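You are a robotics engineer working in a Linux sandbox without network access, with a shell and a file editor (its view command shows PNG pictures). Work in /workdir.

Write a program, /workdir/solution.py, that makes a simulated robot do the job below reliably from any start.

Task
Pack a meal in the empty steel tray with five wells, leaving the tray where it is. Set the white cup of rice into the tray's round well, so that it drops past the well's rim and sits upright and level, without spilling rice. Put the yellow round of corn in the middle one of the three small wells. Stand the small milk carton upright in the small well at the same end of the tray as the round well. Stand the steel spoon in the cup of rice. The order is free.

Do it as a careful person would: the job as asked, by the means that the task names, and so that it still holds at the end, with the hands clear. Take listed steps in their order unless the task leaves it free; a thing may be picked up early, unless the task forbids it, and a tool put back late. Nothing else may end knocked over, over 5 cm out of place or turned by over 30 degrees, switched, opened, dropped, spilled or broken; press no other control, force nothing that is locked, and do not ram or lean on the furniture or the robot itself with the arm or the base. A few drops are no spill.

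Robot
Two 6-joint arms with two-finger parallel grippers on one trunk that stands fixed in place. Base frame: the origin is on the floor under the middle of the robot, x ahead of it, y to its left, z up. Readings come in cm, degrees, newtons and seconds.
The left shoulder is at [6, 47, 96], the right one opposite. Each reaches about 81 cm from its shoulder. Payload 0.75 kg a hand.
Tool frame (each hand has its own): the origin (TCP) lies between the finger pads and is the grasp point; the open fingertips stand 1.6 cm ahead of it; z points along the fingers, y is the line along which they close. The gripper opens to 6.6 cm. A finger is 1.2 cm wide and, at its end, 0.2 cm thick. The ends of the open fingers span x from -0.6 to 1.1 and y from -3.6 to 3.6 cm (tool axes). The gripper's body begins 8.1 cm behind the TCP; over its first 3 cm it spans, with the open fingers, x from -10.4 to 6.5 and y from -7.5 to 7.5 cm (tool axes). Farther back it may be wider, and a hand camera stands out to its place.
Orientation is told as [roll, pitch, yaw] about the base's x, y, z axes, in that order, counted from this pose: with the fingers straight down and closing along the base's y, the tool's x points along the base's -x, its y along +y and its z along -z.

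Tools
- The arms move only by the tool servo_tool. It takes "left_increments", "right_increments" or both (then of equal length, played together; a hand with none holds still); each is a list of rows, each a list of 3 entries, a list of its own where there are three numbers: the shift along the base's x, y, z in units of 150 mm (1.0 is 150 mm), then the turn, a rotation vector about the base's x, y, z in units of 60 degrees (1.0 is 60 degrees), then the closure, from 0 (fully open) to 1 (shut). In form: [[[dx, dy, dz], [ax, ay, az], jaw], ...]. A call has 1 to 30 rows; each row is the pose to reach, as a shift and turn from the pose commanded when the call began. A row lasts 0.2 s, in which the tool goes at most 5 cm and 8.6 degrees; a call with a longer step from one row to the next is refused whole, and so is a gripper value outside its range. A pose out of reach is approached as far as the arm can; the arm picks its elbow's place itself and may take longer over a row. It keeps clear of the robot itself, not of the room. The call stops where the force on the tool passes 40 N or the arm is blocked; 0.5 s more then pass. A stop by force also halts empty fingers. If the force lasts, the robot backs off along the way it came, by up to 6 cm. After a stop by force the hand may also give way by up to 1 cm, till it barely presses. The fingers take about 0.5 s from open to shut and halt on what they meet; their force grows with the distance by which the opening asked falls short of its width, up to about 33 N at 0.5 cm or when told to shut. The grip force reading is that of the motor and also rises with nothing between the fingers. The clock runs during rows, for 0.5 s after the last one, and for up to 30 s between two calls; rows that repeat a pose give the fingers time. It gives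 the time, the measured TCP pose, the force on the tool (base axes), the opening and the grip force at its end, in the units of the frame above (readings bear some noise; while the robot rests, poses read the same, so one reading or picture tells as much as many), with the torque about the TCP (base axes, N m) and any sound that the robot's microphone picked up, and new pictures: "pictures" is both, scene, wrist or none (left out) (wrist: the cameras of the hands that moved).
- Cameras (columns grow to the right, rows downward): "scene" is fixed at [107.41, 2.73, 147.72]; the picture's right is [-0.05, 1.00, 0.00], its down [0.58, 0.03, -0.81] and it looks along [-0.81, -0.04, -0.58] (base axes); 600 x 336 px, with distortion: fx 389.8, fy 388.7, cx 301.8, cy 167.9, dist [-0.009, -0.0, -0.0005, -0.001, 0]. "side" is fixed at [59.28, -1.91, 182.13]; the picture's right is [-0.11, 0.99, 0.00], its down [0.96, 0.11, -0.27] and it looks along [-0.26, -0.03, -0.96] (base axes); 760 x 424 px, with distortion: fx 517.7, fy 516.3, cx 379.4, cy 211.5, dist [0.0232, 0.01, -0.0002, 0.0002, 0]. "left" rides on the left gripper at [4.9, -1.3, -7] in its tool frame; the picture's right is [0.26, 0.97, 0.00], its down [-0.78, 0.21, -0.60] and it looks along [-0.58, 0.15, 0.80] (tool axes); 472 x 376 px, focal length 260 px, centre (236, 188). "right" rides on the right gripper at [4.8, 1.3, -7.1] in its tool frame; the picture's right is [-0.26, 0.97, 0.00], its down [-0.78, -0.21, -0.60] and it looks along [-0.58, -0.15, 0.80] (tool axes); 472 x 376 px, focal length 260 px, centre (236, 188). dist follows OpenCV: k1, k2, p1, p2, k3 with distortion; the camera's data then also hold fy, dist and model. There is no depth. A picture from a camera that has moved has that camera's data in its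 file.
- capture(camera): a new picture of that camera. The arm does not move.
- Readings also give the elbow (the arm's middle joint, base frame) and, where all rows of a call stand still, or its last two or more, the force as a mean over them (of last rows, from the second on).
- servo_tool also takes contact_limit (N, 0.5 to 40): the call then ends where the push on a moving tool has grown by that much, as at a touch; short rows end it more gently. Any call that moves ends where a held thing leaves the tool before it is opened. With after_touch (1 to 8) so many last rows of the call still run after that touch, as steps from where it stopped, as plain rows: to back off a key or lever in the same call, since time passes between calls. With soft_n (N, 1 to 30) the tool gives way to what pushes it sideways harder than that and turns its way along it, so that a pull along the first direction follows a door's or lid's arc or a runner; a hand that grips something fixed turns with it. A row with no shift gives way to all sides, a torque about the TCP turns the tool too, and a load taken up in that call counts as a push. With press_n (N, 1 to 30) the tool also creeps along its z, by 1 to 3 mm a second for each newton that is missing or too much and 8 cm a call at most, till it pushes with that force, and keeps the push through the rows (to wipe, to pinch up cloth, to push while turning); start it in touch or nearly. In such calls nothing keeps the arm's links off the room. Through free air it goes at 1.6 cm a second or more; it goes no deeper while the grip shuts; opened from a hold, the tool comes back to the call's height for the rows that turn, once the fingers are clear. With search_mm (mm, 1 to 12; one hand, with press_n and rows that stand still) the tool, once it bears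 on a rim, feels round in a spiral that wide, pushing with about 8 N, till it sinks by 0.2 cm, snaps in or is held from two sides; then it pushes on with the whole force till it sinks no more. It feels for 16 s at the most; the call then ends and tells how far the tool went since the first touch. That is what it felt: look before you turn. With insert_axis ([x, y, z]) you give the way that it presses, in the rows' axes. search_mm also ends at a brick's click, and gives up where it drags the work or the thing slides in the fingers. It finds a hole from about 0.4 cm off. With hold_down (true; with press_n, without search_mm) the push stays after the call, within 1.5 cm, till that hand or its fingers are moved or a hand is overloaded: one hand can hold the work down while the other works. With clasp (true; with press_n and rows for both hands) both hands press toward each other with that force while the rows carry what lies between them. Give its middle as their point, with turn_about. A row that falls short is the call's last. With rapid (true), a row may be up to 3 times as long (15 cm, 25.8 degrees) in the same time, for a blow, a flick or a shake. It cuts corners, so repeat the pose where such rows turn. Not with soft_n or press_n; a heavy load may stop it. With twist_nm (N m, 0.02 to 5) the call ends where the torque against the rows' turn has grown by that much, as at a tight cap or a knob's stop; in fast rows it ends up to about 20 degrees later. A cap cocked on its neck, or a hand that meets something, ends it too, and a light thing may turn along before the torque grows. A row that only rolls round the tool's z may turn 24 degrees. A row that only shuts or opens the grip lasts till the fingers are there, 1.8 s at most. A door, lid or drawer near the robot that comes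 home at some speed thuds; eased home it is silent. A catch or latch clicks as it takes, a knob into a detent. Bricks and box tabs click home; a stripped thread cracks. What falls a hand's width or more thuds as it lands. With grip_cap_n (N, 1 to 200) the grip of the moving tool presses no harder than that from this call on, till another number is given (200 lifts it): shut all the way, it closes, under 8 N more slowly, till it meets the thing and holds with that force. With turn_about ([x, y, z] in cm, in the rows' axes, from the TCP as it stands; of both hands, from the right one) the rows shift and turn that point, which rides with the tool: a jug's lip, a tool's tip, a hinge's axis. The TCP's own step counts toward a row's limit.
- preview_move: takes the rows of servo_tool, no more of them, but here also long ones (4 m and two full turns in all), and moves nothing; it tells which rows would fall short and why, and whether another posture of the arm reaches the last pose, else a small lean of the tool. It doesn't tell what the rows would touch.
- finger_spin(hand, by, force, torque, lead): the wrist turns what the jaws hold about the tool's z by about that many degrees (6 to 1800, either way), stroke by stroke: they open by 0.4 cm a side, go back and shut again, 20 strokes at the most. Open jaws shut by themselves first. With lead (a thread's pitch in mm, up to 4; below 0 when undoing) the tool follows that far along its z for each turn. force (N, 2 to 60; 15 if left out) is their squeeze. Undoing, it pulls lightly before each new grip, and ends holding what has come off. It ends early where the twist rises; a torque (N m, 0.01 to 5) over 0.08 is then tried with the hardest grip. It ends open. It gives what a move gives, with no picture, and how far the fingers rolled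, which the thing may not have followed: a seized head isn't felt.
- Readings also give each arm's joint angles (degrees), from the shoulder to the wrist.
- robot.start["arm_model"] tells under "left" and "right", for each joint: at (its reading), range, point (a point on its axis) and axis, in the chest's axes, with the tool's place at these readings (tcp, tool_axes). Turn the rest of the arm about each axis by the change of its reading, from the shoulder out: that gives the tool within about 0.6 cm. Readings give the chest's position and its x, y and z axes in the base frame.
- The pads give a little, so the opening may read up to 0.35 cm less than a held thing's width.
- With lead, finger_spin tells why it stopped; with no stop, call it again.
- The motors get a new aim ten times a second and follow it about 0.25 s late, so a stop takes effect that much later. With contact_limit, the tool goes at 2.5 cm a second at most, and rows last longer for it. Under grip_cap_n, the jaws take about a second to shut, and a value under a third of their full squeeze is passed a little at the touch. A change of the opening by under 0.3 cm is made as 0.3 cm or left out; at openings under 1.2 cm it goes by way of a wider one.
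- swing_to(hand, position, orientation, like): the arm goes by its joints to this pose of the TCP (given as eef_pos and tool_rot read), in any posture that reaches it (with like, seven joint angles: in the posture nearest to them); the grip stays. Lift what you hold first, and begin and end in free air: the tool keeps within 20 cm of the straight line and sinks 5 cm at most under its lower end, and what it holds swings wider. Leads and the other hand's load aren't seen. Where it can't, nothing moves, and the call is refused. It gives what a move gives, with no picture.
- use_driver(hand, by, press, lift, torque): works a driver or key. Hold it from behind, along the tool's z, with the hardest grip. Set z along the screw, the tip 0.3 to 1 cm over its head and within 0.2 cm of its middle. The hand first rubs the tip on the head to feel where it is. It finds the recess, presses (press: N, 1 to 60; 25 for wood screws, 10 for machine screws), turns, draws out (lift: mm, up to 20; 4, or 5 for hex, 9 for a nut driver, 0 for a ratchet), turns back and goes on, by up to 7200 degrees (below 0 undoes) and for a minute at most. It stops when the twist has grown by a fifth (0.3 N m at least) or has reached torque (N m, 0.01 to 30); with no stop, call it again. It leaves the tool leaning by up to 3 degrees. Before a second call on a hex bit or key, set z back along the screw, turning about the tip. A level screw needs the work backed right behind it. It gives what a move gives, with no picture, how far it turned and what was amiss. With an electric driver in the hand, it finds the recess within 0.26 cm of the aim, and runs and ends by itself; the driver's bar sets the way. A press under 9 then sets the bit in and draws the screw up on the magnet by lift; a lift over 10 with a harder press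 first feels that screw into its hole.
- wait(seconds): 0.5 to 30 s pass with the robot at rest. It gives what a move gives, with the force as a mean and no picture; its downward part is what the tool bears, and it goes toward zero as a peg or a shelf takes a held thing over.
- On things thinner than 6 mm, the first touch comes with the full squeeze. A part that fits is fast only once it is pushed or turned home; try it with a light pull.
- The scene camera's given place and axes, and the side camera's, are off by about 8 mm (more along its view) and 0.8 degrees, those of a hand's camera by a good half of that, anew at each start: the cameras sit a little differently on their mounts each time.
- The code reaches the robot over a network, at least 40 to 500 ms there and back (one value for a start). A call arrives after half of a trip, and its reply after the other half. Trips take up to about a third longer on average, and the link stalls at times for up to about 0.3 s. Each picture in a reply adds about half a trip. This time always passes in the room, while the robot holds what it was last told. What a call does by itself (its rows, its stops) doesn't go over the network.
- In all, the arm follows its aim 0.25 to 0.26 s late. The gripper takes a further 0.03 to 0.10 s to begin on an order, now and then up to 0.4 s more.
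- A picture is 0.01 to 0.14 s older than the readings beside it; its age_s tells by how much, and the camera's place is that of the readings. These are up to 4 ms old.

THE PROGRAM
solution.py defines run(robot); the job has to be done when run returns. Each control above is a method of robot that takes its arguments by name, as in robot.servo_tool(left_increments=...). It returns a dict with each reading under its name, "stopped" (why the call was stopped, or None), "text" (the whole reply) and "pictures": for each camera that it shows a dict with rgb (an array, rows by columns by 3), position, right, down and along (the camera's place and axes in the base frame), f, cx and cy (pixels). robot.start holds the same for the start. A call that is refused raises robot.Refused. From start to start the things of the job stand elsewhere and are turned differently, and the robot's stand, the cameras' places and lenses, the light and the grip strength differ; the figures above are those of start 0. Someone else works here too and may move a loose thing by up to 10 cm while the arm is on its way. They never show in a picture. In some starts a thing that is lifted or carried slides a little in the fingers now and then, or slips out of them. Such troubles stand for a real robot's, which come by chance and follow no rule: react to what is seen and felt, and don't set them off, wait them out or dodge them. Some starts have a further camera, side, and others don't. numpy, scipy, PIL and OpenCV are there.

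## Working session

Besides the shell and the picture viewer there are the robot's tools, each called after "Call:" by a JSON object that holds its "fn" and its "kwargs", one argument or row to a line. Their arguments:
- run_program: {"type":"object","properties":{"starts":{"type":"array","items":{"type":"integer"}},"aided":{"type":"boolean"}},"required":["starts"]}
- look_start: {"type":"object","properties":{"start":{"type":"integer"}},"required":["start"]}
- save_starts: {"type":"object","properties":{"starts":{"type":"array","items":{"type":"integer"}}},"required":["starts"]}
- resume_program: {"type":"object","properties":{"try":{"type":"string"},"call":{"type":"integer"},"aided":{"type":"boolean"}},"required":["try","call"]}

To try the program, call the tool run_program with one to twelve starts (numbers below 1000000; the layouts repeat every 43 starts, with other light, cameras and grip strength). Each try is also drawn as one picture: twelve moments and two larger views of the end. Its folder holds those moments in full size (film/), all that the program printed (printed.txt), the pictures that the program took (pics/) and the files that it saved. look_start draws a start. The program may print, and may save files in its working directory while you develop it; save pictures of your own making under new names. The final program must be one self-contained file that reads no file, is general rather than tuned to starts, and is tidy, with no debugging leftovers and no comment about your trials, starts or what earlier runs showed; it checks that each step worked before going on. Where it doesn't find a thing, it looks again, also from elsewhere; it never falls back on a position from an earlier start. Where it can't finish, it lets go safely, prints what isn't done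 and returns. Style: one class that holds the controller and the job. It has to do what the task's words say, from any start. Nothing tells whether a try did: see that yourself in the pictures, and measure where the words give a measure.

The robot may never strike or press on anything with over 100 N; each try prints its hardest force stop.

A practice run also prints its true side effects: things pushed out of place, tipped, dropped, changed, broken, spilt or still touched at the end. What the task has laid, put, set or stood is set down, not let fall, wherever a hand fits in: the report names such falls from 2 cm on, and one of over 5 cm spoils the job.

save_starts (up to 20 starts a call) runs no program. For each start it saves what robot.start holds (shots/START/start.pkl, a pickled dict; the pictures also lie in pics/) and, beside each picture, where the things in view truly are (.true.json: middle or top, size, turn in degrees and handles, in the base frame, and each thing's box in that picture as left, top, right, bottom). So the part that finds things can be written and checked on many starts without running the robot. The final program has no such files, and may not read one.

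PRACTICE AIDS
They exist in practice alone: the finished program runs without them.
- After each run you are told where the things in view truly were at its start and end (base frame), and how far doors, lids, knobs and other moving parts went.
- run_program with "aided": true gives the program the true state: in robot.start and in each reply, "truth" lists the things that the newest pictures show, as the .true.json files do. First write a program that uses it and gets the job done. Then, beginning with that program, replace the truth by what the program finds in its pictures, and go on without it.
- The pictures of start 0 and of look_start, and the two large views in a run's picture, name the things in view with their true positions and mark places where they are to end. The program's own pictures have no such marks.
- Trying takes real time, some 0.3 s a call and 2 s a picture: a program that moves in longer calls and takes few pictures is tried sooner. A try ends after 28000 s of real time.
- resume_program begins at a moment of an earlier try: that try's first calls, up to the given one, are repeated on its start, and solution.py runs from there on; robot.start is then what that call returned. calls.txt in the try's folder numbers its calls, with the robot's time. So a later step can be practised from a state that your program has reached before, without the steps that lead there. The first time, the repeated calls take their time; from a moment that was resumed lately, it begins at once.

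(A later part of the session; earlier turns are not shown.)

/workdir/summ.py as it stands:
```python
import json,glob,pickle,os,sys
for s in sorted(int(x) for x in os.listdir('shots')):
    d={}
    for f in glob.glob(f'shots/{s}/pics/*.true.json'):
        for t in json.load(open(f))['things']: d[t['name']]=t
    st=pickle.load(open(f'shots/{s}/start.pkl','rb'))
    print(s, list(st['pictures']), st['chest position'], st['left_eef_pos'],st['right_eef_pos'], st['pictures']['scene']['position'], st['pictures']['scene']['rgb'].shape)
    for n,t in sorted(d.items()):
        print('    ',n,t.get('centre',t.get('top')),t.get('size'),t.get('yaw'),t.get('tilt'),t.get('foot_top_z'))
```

```bash
cd /workdir; python3 summ.py | tail -n +215 | grep -v -e 'corner well' -e 'small well' -e cloth; cat > mont.py <<'E'
import sys,cv2,numpy as np,pickle
def mont(ims,cols):
    h=max(i.shape[0] for i in ims); w=max(i.shape[1] for i in ims)
    rows=(len(ims)+cols-1)//cols
    out=np.zeros((rows*h,cols*w,3),np.uint8)
    for k,i in enumerate(ims):
        out[(k//cols)*h:(k//cols)*h+i.shape[0],(k%cols)*w:(k%cols)*w+i.shape[1]]=i
    return out
if __name__=='__main__':
    cam=sys.argv[1]; ss=[int(x) for x in sys.argv[3:]]
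    ims=[]
    for s in ss:
        st=pickle.load(open(f'shots/{s}/start.pkl','rb'))
        im=st['pictures'][cam]['rgb'][:,:,::-1].copy()
        cv2.putText(im,str(s),(5,20),0,0.7,(0,255,0),2); ims.append(im)
    cv2.imwrite(sys.argv[2],mont(ims,3))
E
mkdir -p v; python3 mont.py scene v/a.png 0 1 2 3 4 5 6 7 8 9 10 11;  python3 mont.py side v/b.png 0 1 2 3 4 5 6 7 8 9 10 11
```

```text
20 ['scene', 'right', 'left', 'side'] [-0.0, 0.0, 96.02] [27.29, 9.98, 110.61] [27.63, -8.98, 110.59] [ 91.01 -37.57 160.47] (336, 600, 3)
     corn round [41.8, 29.0, 86.8] [4.9, 4.7, 3.6] 130.0 0 [85.0, 88.6]
     left meal tray round well [63.9, 4.1, 85.3] [9.2, 9.2] 70.0 None None
     rice measuring cup [40.2, -20.6, 88.5] [9.0, 9.0, 7.0] -80.0 0 [85.0, 92.0]
     small plain milk carton [31.3, 21.1, 89.7] [4.0, 3.2, 9.5] -105.0 0 [85.0, 94.5]
     steel meal tray [54.2, 2.8, 87.3] [21.6, 29.6, 4.6] 70.0 0 [85.0, 89.6]
     tasting spoon [31.7, 4.6, 85.2] [15.2, 3.6, 0.8] 90.0 3 [84.5, 86.0]
21 ['scene', 'right', 'left', 'side'] [0.0, 0.0, 96.0] [27.4, 9.7, 110.6] [31.09, -16.97, 110.67] [ 54.78 -75.04 144.8 ] (336, 600, 3)
     corn round [36.9, 27.4, 86.8] [4.9, 4.7, 3.6] -134.0 0 [85.0, 88.6]
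     cup sealer lever [65.2, -40.0, 110.3] None None None None
     left meal tray round well [57.4, -2.6, 85.3] [9.2, 9.2] 13.0 None None
     rice measuring cup [38.3, -30.9, 88.5] [9.0, 9.0, 7.0] 78.0 0 [85.0, 92.0]
     small plain milk carton [31.4, 16.8, 89.7] [4.0, 3.2, 9.5] -10.0 0 [85.0, 94.5]
     steel meal tray [51.0, 4.8, 87.3] [21.6, 29.6, 4.6] 13.0 0 [85.0, 89.6]
     tasting spoon [31.4, 3.5, 85.2] [15.2, 3.6, 0.8] -92.0 3 [84.5, 86.0]
22 ['scene', 'right', 'left', 'side'] [-0.01, 0.02, 96.01] [39.61, 46.99, 110.16] [29.49, -19.56, 110.71] [118.18 -13.61 158.57] (336, 600, 3)
     corn round [57.0, 9.4, 86.8] [4.9, 4.7, 3.6] 25.0 0 [85.0, 88.6]
     label printer start button [63.3, 40.0, 93.2] None None None None
     left meal tray round well [54.4, -5.6, 85.3] [9.2, 9.2] 179.0 None None
     rice measuring cup [45.1, -38.7, 88.5] [9.0, 9.0, 7.0] -62.0 0 [85.0, 92.0]
     small plain milk carton [46.4, 5.5, 89.7] [4.0, 3.2, 9.5] 110.0 0 [85.0, 94.5]
     steel meal tray [58.8, -14.3, 87.3] [21.6, 29.6, 4.6] 179.0 0 [85.0, 89.6]
     tasting spoon [37.4, -8.5, 85.2] [15.2, 3.6, 0.8] 112.0 3 [84.5, 86.0]
23 ['scene', 'right', 'left', 'side'] [0.01, -0.01, 96.0] [28.44, 5.93, 110.53] [33.7, -24.83, 110.74] [111.39  -6.3  145.64] (336, 600, 3)
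     corn round [43.7, 21.4, 86.8] [4.9, 4.7, 3.6] -40.0 0 [85.0, 88.6]
     cup sealer lever [65.2, -45.0, 110.3] None None None None
     cup sealer switch [48.7, -59.5, 89.0] None None None None
     left meal tray round well [46.4, -9.6, 85.3] [9.2, 9.2] -90.0 None None
     rice measuring cup [57.4, -24.5, 88.5] [9.0, 9.0, 7.0] 81.0 0 [85.0, 92.0]
     small plain milk carton [34.8, -0.5, 89.7] [4.0, 3.2, 9.5] 116.0 0 [85.0, 94.5]
     steel meal tray [55.0, -5.0, 87.3] [21.6, 29.6, 4.6] -90.0 0 [85.0, 89.6]
     tasting spoon [31.6, -18.6, 85.2] [15.2, 3.6, 0.8] 86.0 3 [84.5, 86.0]
24 ['scene', 'right', 'left', 'side'] [0.0, -0.01, 95.99] [28.33, 6.48, 110.56] [34.02, -24.36, 110.77] [ 93.   -22.46 165.81] (336, 600, 3)
     corn round [50.5, 21.4, 86.8] [4.9, 4.7, 3.6] -65.0 0 [85.0, 88.6]
     cup sealer lever [65.2, -45.0, 110.3] None None None None
     cup sealer switch [48.7, -59.5, 89.0] None None None None
     left meal tray round well [63.7, -12.7, 85.3] [9.2, 9.2] -8.0 None None
     rice measuring cup [40.4, -28.4, 88.5] [9.0, 9.0, 7.0] 174.0 0 [85.0, 92.0]
     small plain milk carton [39.7, 15.5, 89.7] [4.0, 3.2, 9.5] -59.0 0 [85.0, 94.5]
     steel meal tray [60.4, -3.5, 87.3] [21.6, 29.6, 4.6] -8.0 0 [85.0, 89.6]
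     tasting spoon [39.5, -11.2, 85.2] [15.2, 3.6, 0.8] 75.0 3 [84.5, 86.0]
25 ['scene', 'right', 'left', 'side'] [-0.02, 0.02, 95.98] [39.65, 47.03, 110.27] [36.26, -33.42, 110.76] [110.2   27.04 163.35] (336, 600, 3)
     corn round [52.3, 10.5, 86.8] [4.9, 4.7, 3.6] 144.0 0 [85.0, 88.6]
     cup sealer lever [65.2, -45.0, 110.3] None None None None
     cup sealer switch [48.7, -59.5, 89.0] None None None None
     label printer start button [58.3, 40.0, 93.2] None None None None
     left meal tray round well [49.8, -18.9, 85.3] [9.2, 9.2] -101.0 None None
     rice measuring cup [45.9, -39.9, 88.5] [9.0, 9.0, 7.0] 9.0 0 [85.0, 92.0]
     sealing film roll [79.5, -45.0, 111.4] None None None None
     small plain milk carton [35.8, -1.6, 89.7] [4.0, 3.2, 9.5] 117.0 0 [85.0, 94.5]
     steel meal tray [59.1, -16.1, 87.3] [21.6, 29.6, 4.6] -101.0 0 [85.0, 89.6]
     tasting spoon [32.3, -22.9, 85.2] [15.2, 3.6, 0.8] 105.0 3 [84.5, 86.0]
26 ['scene', 'right', 'left', 'side'] [0.0, 0.0, 96.0] [28.07, 7.39, 110.65] [30.07, -18.76, 110.68] [ 92.39 -45.15 145.64] (336, 600, 3)
     corn round [45.3, 21.2, 86.8] [4.9, 4.7, 3.6] -168.0 0 [85.0, 88.6]
     cup sealer lever [65.2, -40.0, 110.3] None None None None
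     left meal tray round well [50.8, -9.3, 85.3] [9.2, 9.2] -91.0 None None
     rice measuring cup [46.1, -24.9, 88.5] [9.0, 9.0, 7.0] 95.0 0 [85.0, 92.0]
     small plain milk carton [36.8, 7.8, 89.7] [4.0, 3.2, 9.5] -21.0 0 [85.0, 94.5]
     steel meal tray [59.5, -4.9, 87.3] [21.6, 29.6, 4.6] -91.0 0 [85.0, 89.6]
     tasting spoon [33.1, -5.6, 85.2] [15.2, 3.6, 0.8] 76.0 3 [84.5, 86.0]
27 ['scene', 'right', 'left', 'side'] [-0.0, -0.0, 96.01] [29.65, 19.38, 110.73] [28.0, -7.56, 110.62] [ 84.24  17.58 163.61] (336, 600, 3)
     corn round [42.6, 26.7, 86.8] [4.9, 4.7, 3.6] 145.0 0 [85.0, 88.6]
     label printer start button [58.3, 45.0, 93.2] None None None None
     left meal tray round well [41.6, 6.4, 85.3] [9.2, 9.2] -93.0 None None
     rice measuring cup [47.4, -13.8, 88.5] [9.0, 9.0, 7.0] -108.0 0 [85.0, 92.0]
     small plain milk carton [31.0, 19.2, 89.7] [4.0, 3.2, 9.5] -7.0 0 [85.0, 94.5]
     steel meal tray [50.4, 10.5, 87.3] [21.6, 29.6, 4.6] -93.0 0 [85.0, 89.6]
     tasting spoon [31.1, -0.4, 85.2] [15.2, 3.6, 0.8] 90.0 3 [84.5, 86.0]
28 ['scene', 'right', 'left', 'side'] [0.01, 0.01, 95.99] [26.62, 11.58, 110.65] [31.91, -72.73, 109.4] [ 59.13  46.46 162.77] (336, 600, 3)
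     corn round [53.6, 17.8, 86.8] [4.9, 4.7, 3.6] -175.0 0 [85.0, 88.6]
     cup sealer switch [53.7, -59.5, 89.0] None None None None
     left meal tray round well [53.4, -4.1, 85.3] [9.2, 9.2] -90.0 None None
     rice measuring cup [58.5, -21.8, 88.5] [9.0, 9.0, 7.0] -5.0 0 [85.0, 92.0]
     small plain milk carton [43.3, 15.8, 89.7] [4.0, 3.2, 9.5] 162.0 0 [85.0, 94.5]
     steel meal tray [62.0, 0.5, 87.3] [21.6, 29.6, 4.6] -90.0 0 [85.0, 89.6]
     tasting spoon [37.8, -10.1, 85.2] [15.2, 3.6, 0.8] -83.0 3 [84.5, 86.0]
29 ['scene', 'right', 'left', 'side'] [-0.0, -0.01, 96.0] [30.91, 17.39, 112.92] [27.72, -8.62, 110.65] [110.28   8.01 154.19] (336, 600, 3)
     corn round [49.7, 29.8, 86.8] [4.9, 4.7, 3.6] -82.0 0 [85.0, 88.6]
     left meal tray round well [52.9, 16.7, 85.3] [9.2, 9.2] -179.0 None None
     rice measuring cup [38.7, -20.1, 88.5] [9.0, 9.0, 7.0] -175.0 0 [85.0, 92.0]
     small plain milk carton [39.0, 21.2, 89.7] [4.0, 3.2, 9.5] 90.0 0 [85.0, 94.5]
     steel meal tray [57.6, 8.2, 87.3] [21.6, 29.6, 4.6] -179.0 0 [85.0, 89.6]
     tasting spoon [32.3, 0.6, 85.2] [15.2, 3.6, 0.8] -76.0 3 [84.5, 86.0]
30 ['scene', 'right', 'left', 'side'] [-0.0, 0.0, 96.0] [31.35, 16.62, 110.68] [26.76, -11.24, 110.63] [ 97.62 -12.68 164.17] (336, 600, 3)
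     corn round [34.6, 27.7, 86.8] [4.9, 4.7, 3.6] -29.0 0 [85.0, 88.6]
     left meal tray round well [60.7, 15.2, 85.3] [9.2, 9.2] 98.0 None None
     rice measuring cup [43.9, -18.9, 88.5] [9.0, 9.0, 7.0] -156.0 0 [85.0, 92.0]
     small plain milk carton [32.1, 18.8, 89.7] [4.0, 3.2, 9.5] 159.0 0 [85.0, 94.5]
     steel meal tray [52.8, 9.4, 87.3] [21.6, 29.6, 4.6] 98.0 0 [85.0, 89.6]
     tasting spoon [32.3, 2.6, 85.2] [15.2, 3.6, 0.8] -93.0 3 [84.5, 86.0]
31 ['scene', 'right', 'left', 'side'] [-0.01, -0.0, 96.0] [27.47, 9.46, 110.63] [31.05, -73.61, 109.39] [117.5  -16.02 160.31] (336, 600, 3)
     corn round [40.8, 19.8, 86.8] [4.9, 4.7, 3.6] 131.0 0 [85.0, 88.6]
     cup sealer lever [65.2, -45.0, 110.3] None None None None
     left meal tray round well [45.0, -3.5, 85.3] [9.2, 9.2] -107.0 None None
     rice measuring cup [50.9, -28.9, 88.5] [9.0, 9.0, 7.0] 145.0 0 [85.0, 92.0]
     small plain milk carton [32.2, 13.0, 89.7] [4.0, 3.2, 9.5] 106.0 0 [85.0, 94.5]
     steel meal tray [54.6, -1.6, 87.3] [21.6, 29.6, 4.6] -107.0 0 [85.0, 89.6]
     tasting spoon [33.2, -3.5, 85.2] [15.2, 3.6, 0.8] -94.0 3 [84.5, 86.0]
32 ['scene', 'right', 'left', 'side'] [-0.01, -0.01, 96.0] [28.64, 4.61, 110.58] [28.89, -20.5, 110.74] [ 56.02  38.47 167.61] (336, 600, 3)
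     corn round [53.2, 19.3, 86.8] [4.9, 4.7, 3.6] 11.0 0 [85.0, 88.6]
     left meal tray round well [59.6, -11.3, 85.3] [9.2, 9.2] -2.0 None None
     rice measuring cup [39.7, -28.2, 88.5] [9.0, 9.0, 7.0] -18.0 0 [85.0, 92.0]
     small plain milk carton [39.2, 9.2, 89.7] [4.0, 3.2, 9.5] 24.0 0 [85.0, 94.5]
     steel meal tray [55.3, -2.6, 87.3] [21.6, 29.6, 4.6] -2.0 0 [85.0, 89.6]
     tasting spoon [34.4, -11.2, 85.2] [15.2, 3.6, 0.8] -74.0 3 [84.5, 86.0]
```

View /workdir/v/a.png

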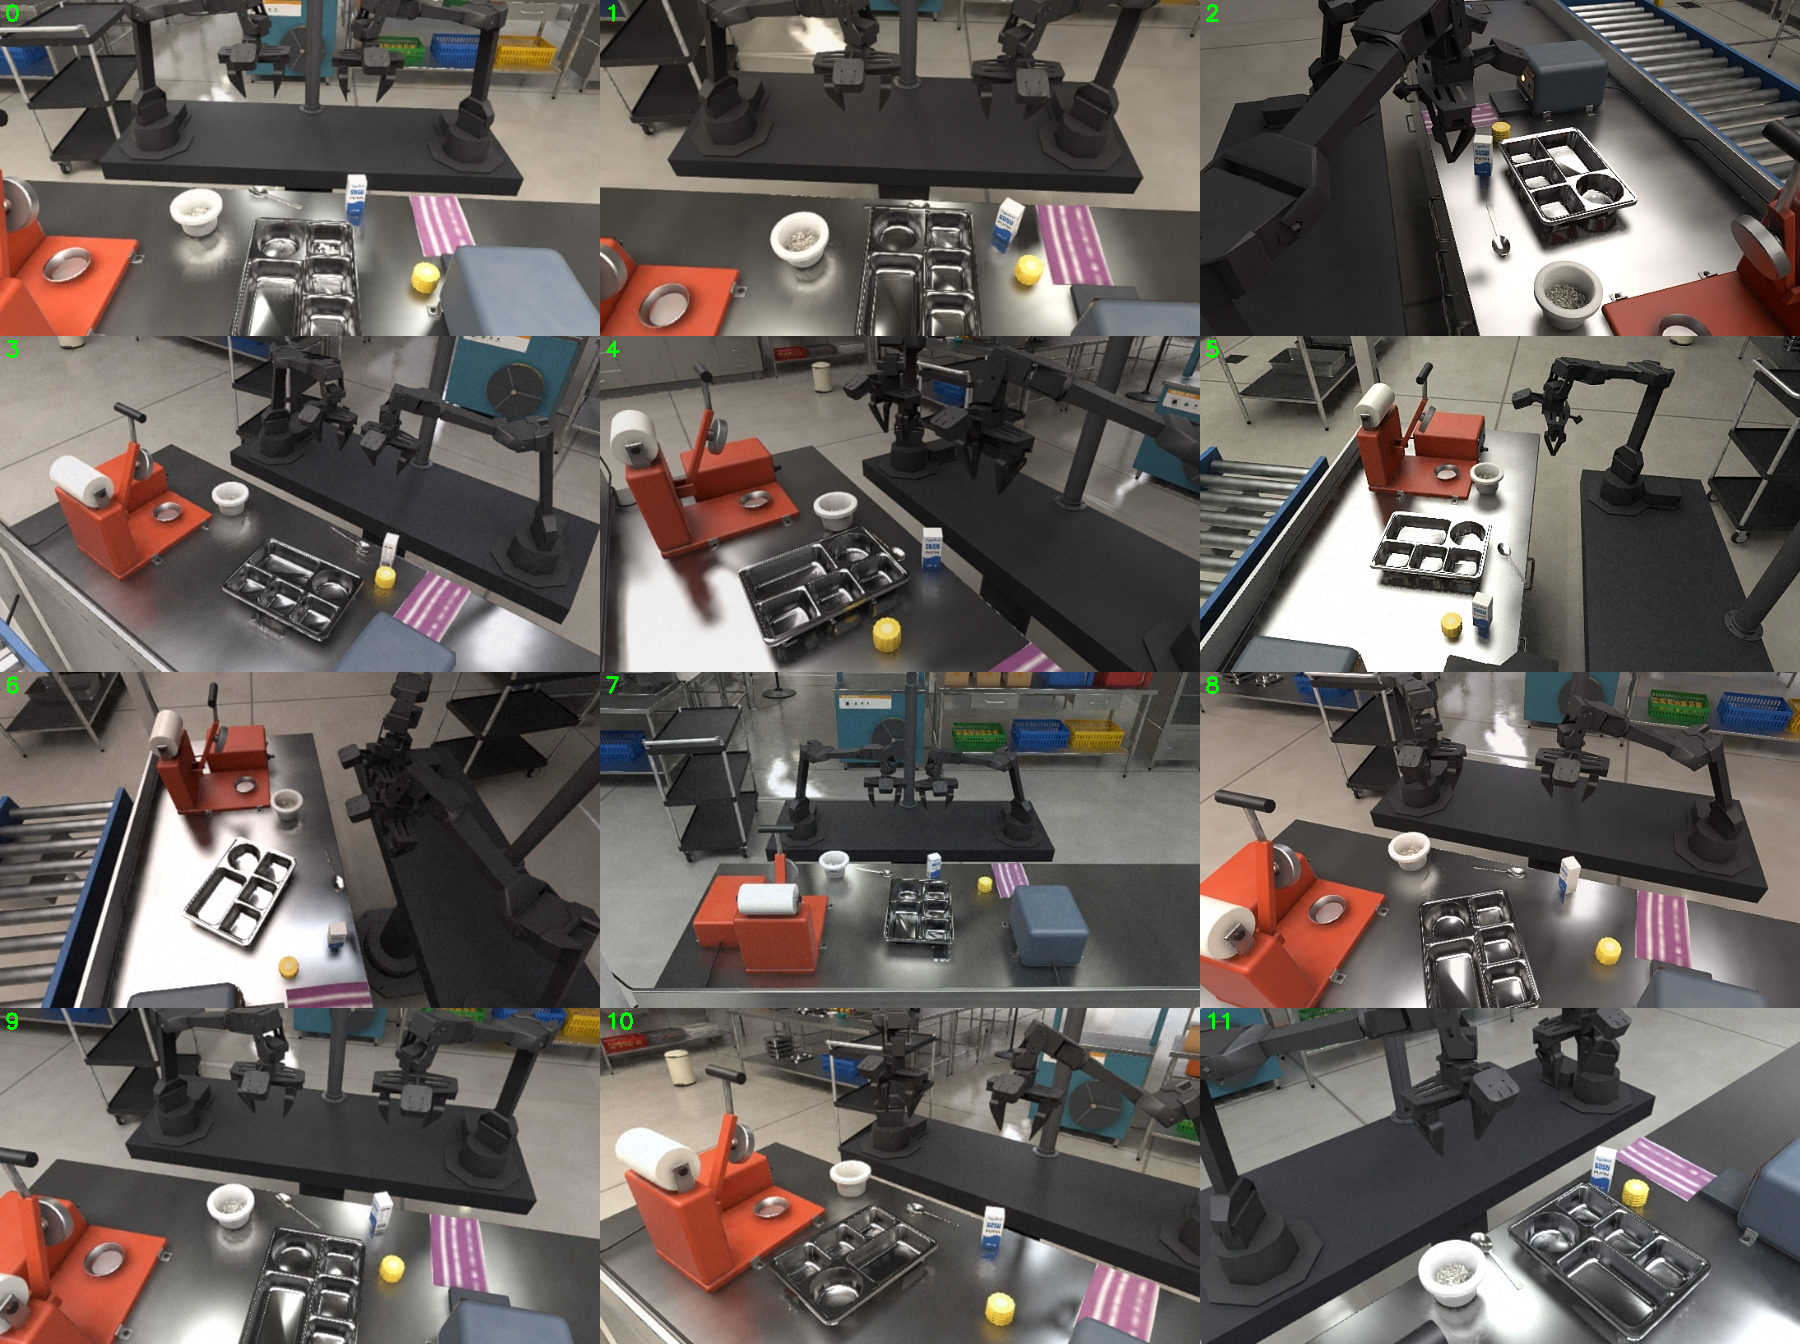

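View /workdir/v/b.png

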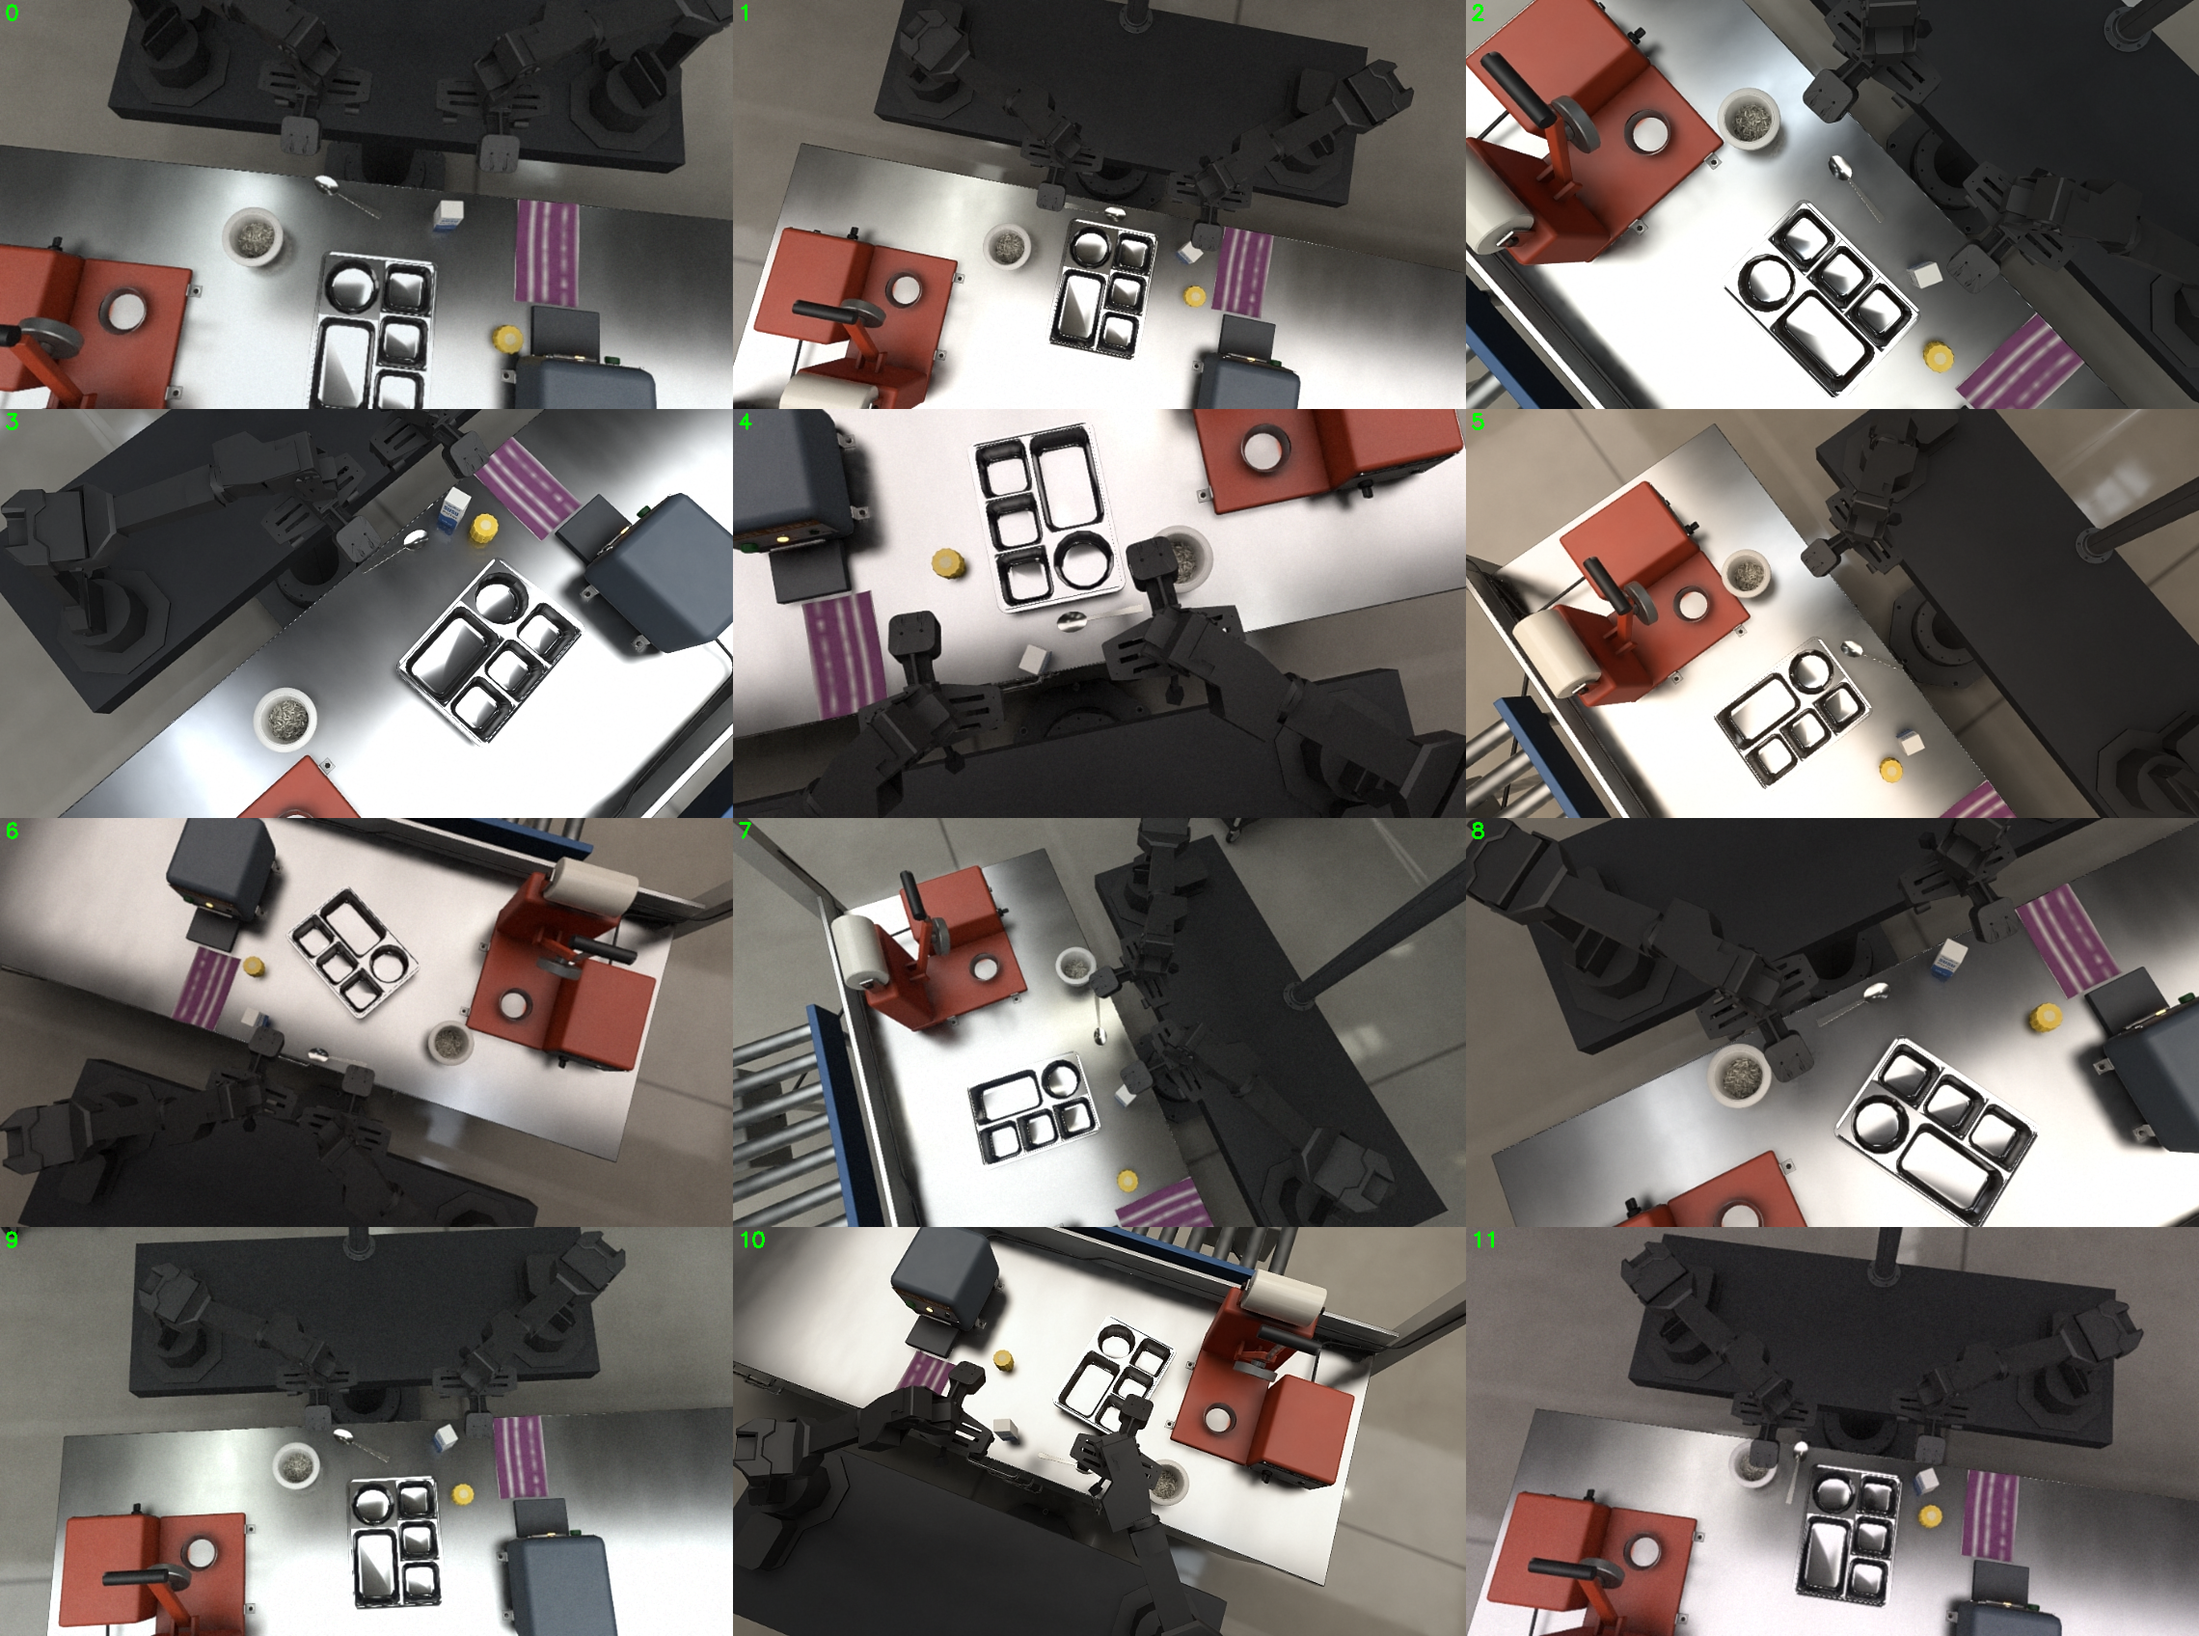

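```bash
cd /workdir; python3 summ.py | grep -c side; python3 mont.py right v/a.png 0 1 2 3 4 5 6 7 8 9 10 11;  python3 mont.py left v/b.png 0 1 2 3 4 5 6 7 8 9 10 11
cat > crops.py <<'E'
import sys,cv2,numpy as np,pickle,json
from mont import mont
name=sys.argv[1]; cams=sys.argv[2].split(','); ims=[]
for s in range(33):
    st=pickle.load(open(f'shots/{s}/start.pkl','rb'))
    for cam in cams:
        for t in json.load(open(f'shots/{s}/pics/000_{cam}.true.json'))['things']:
            if name in t['name'] and 'box' in t:
                l,tp,r,b=t['box']; c=((l+r)//2,(tp+b)//2); h=int(max(r-l,b-tp)*0.6)+4
                im=st['pictures'][cam]['rgb'][:,:,::-1]
                cr=cv2.getRectSubPix(np.ascontiguousarray(im),(2*h,2*h),c)
                cr=cv2.resize(cr,(300,300),interpolation=cv2.INTER_CUBIC)
                cv2.putText(cr,f'{s}{cam}',(5,20),0,0.6,(0,255,0),2); ims.append((h,cr))
ims.sort(key=lambda x:-x[0])
cv2.imwrite(sys.argv[3],mont([i for h,i in ims[:int(sys.argv[4])]],6))
E
python3 crops.py 'cup' scene,left,right v/c.png 18; python3 crops.py 'spoon' scene,left,right,side v/d.png 24
```

```text
33
```

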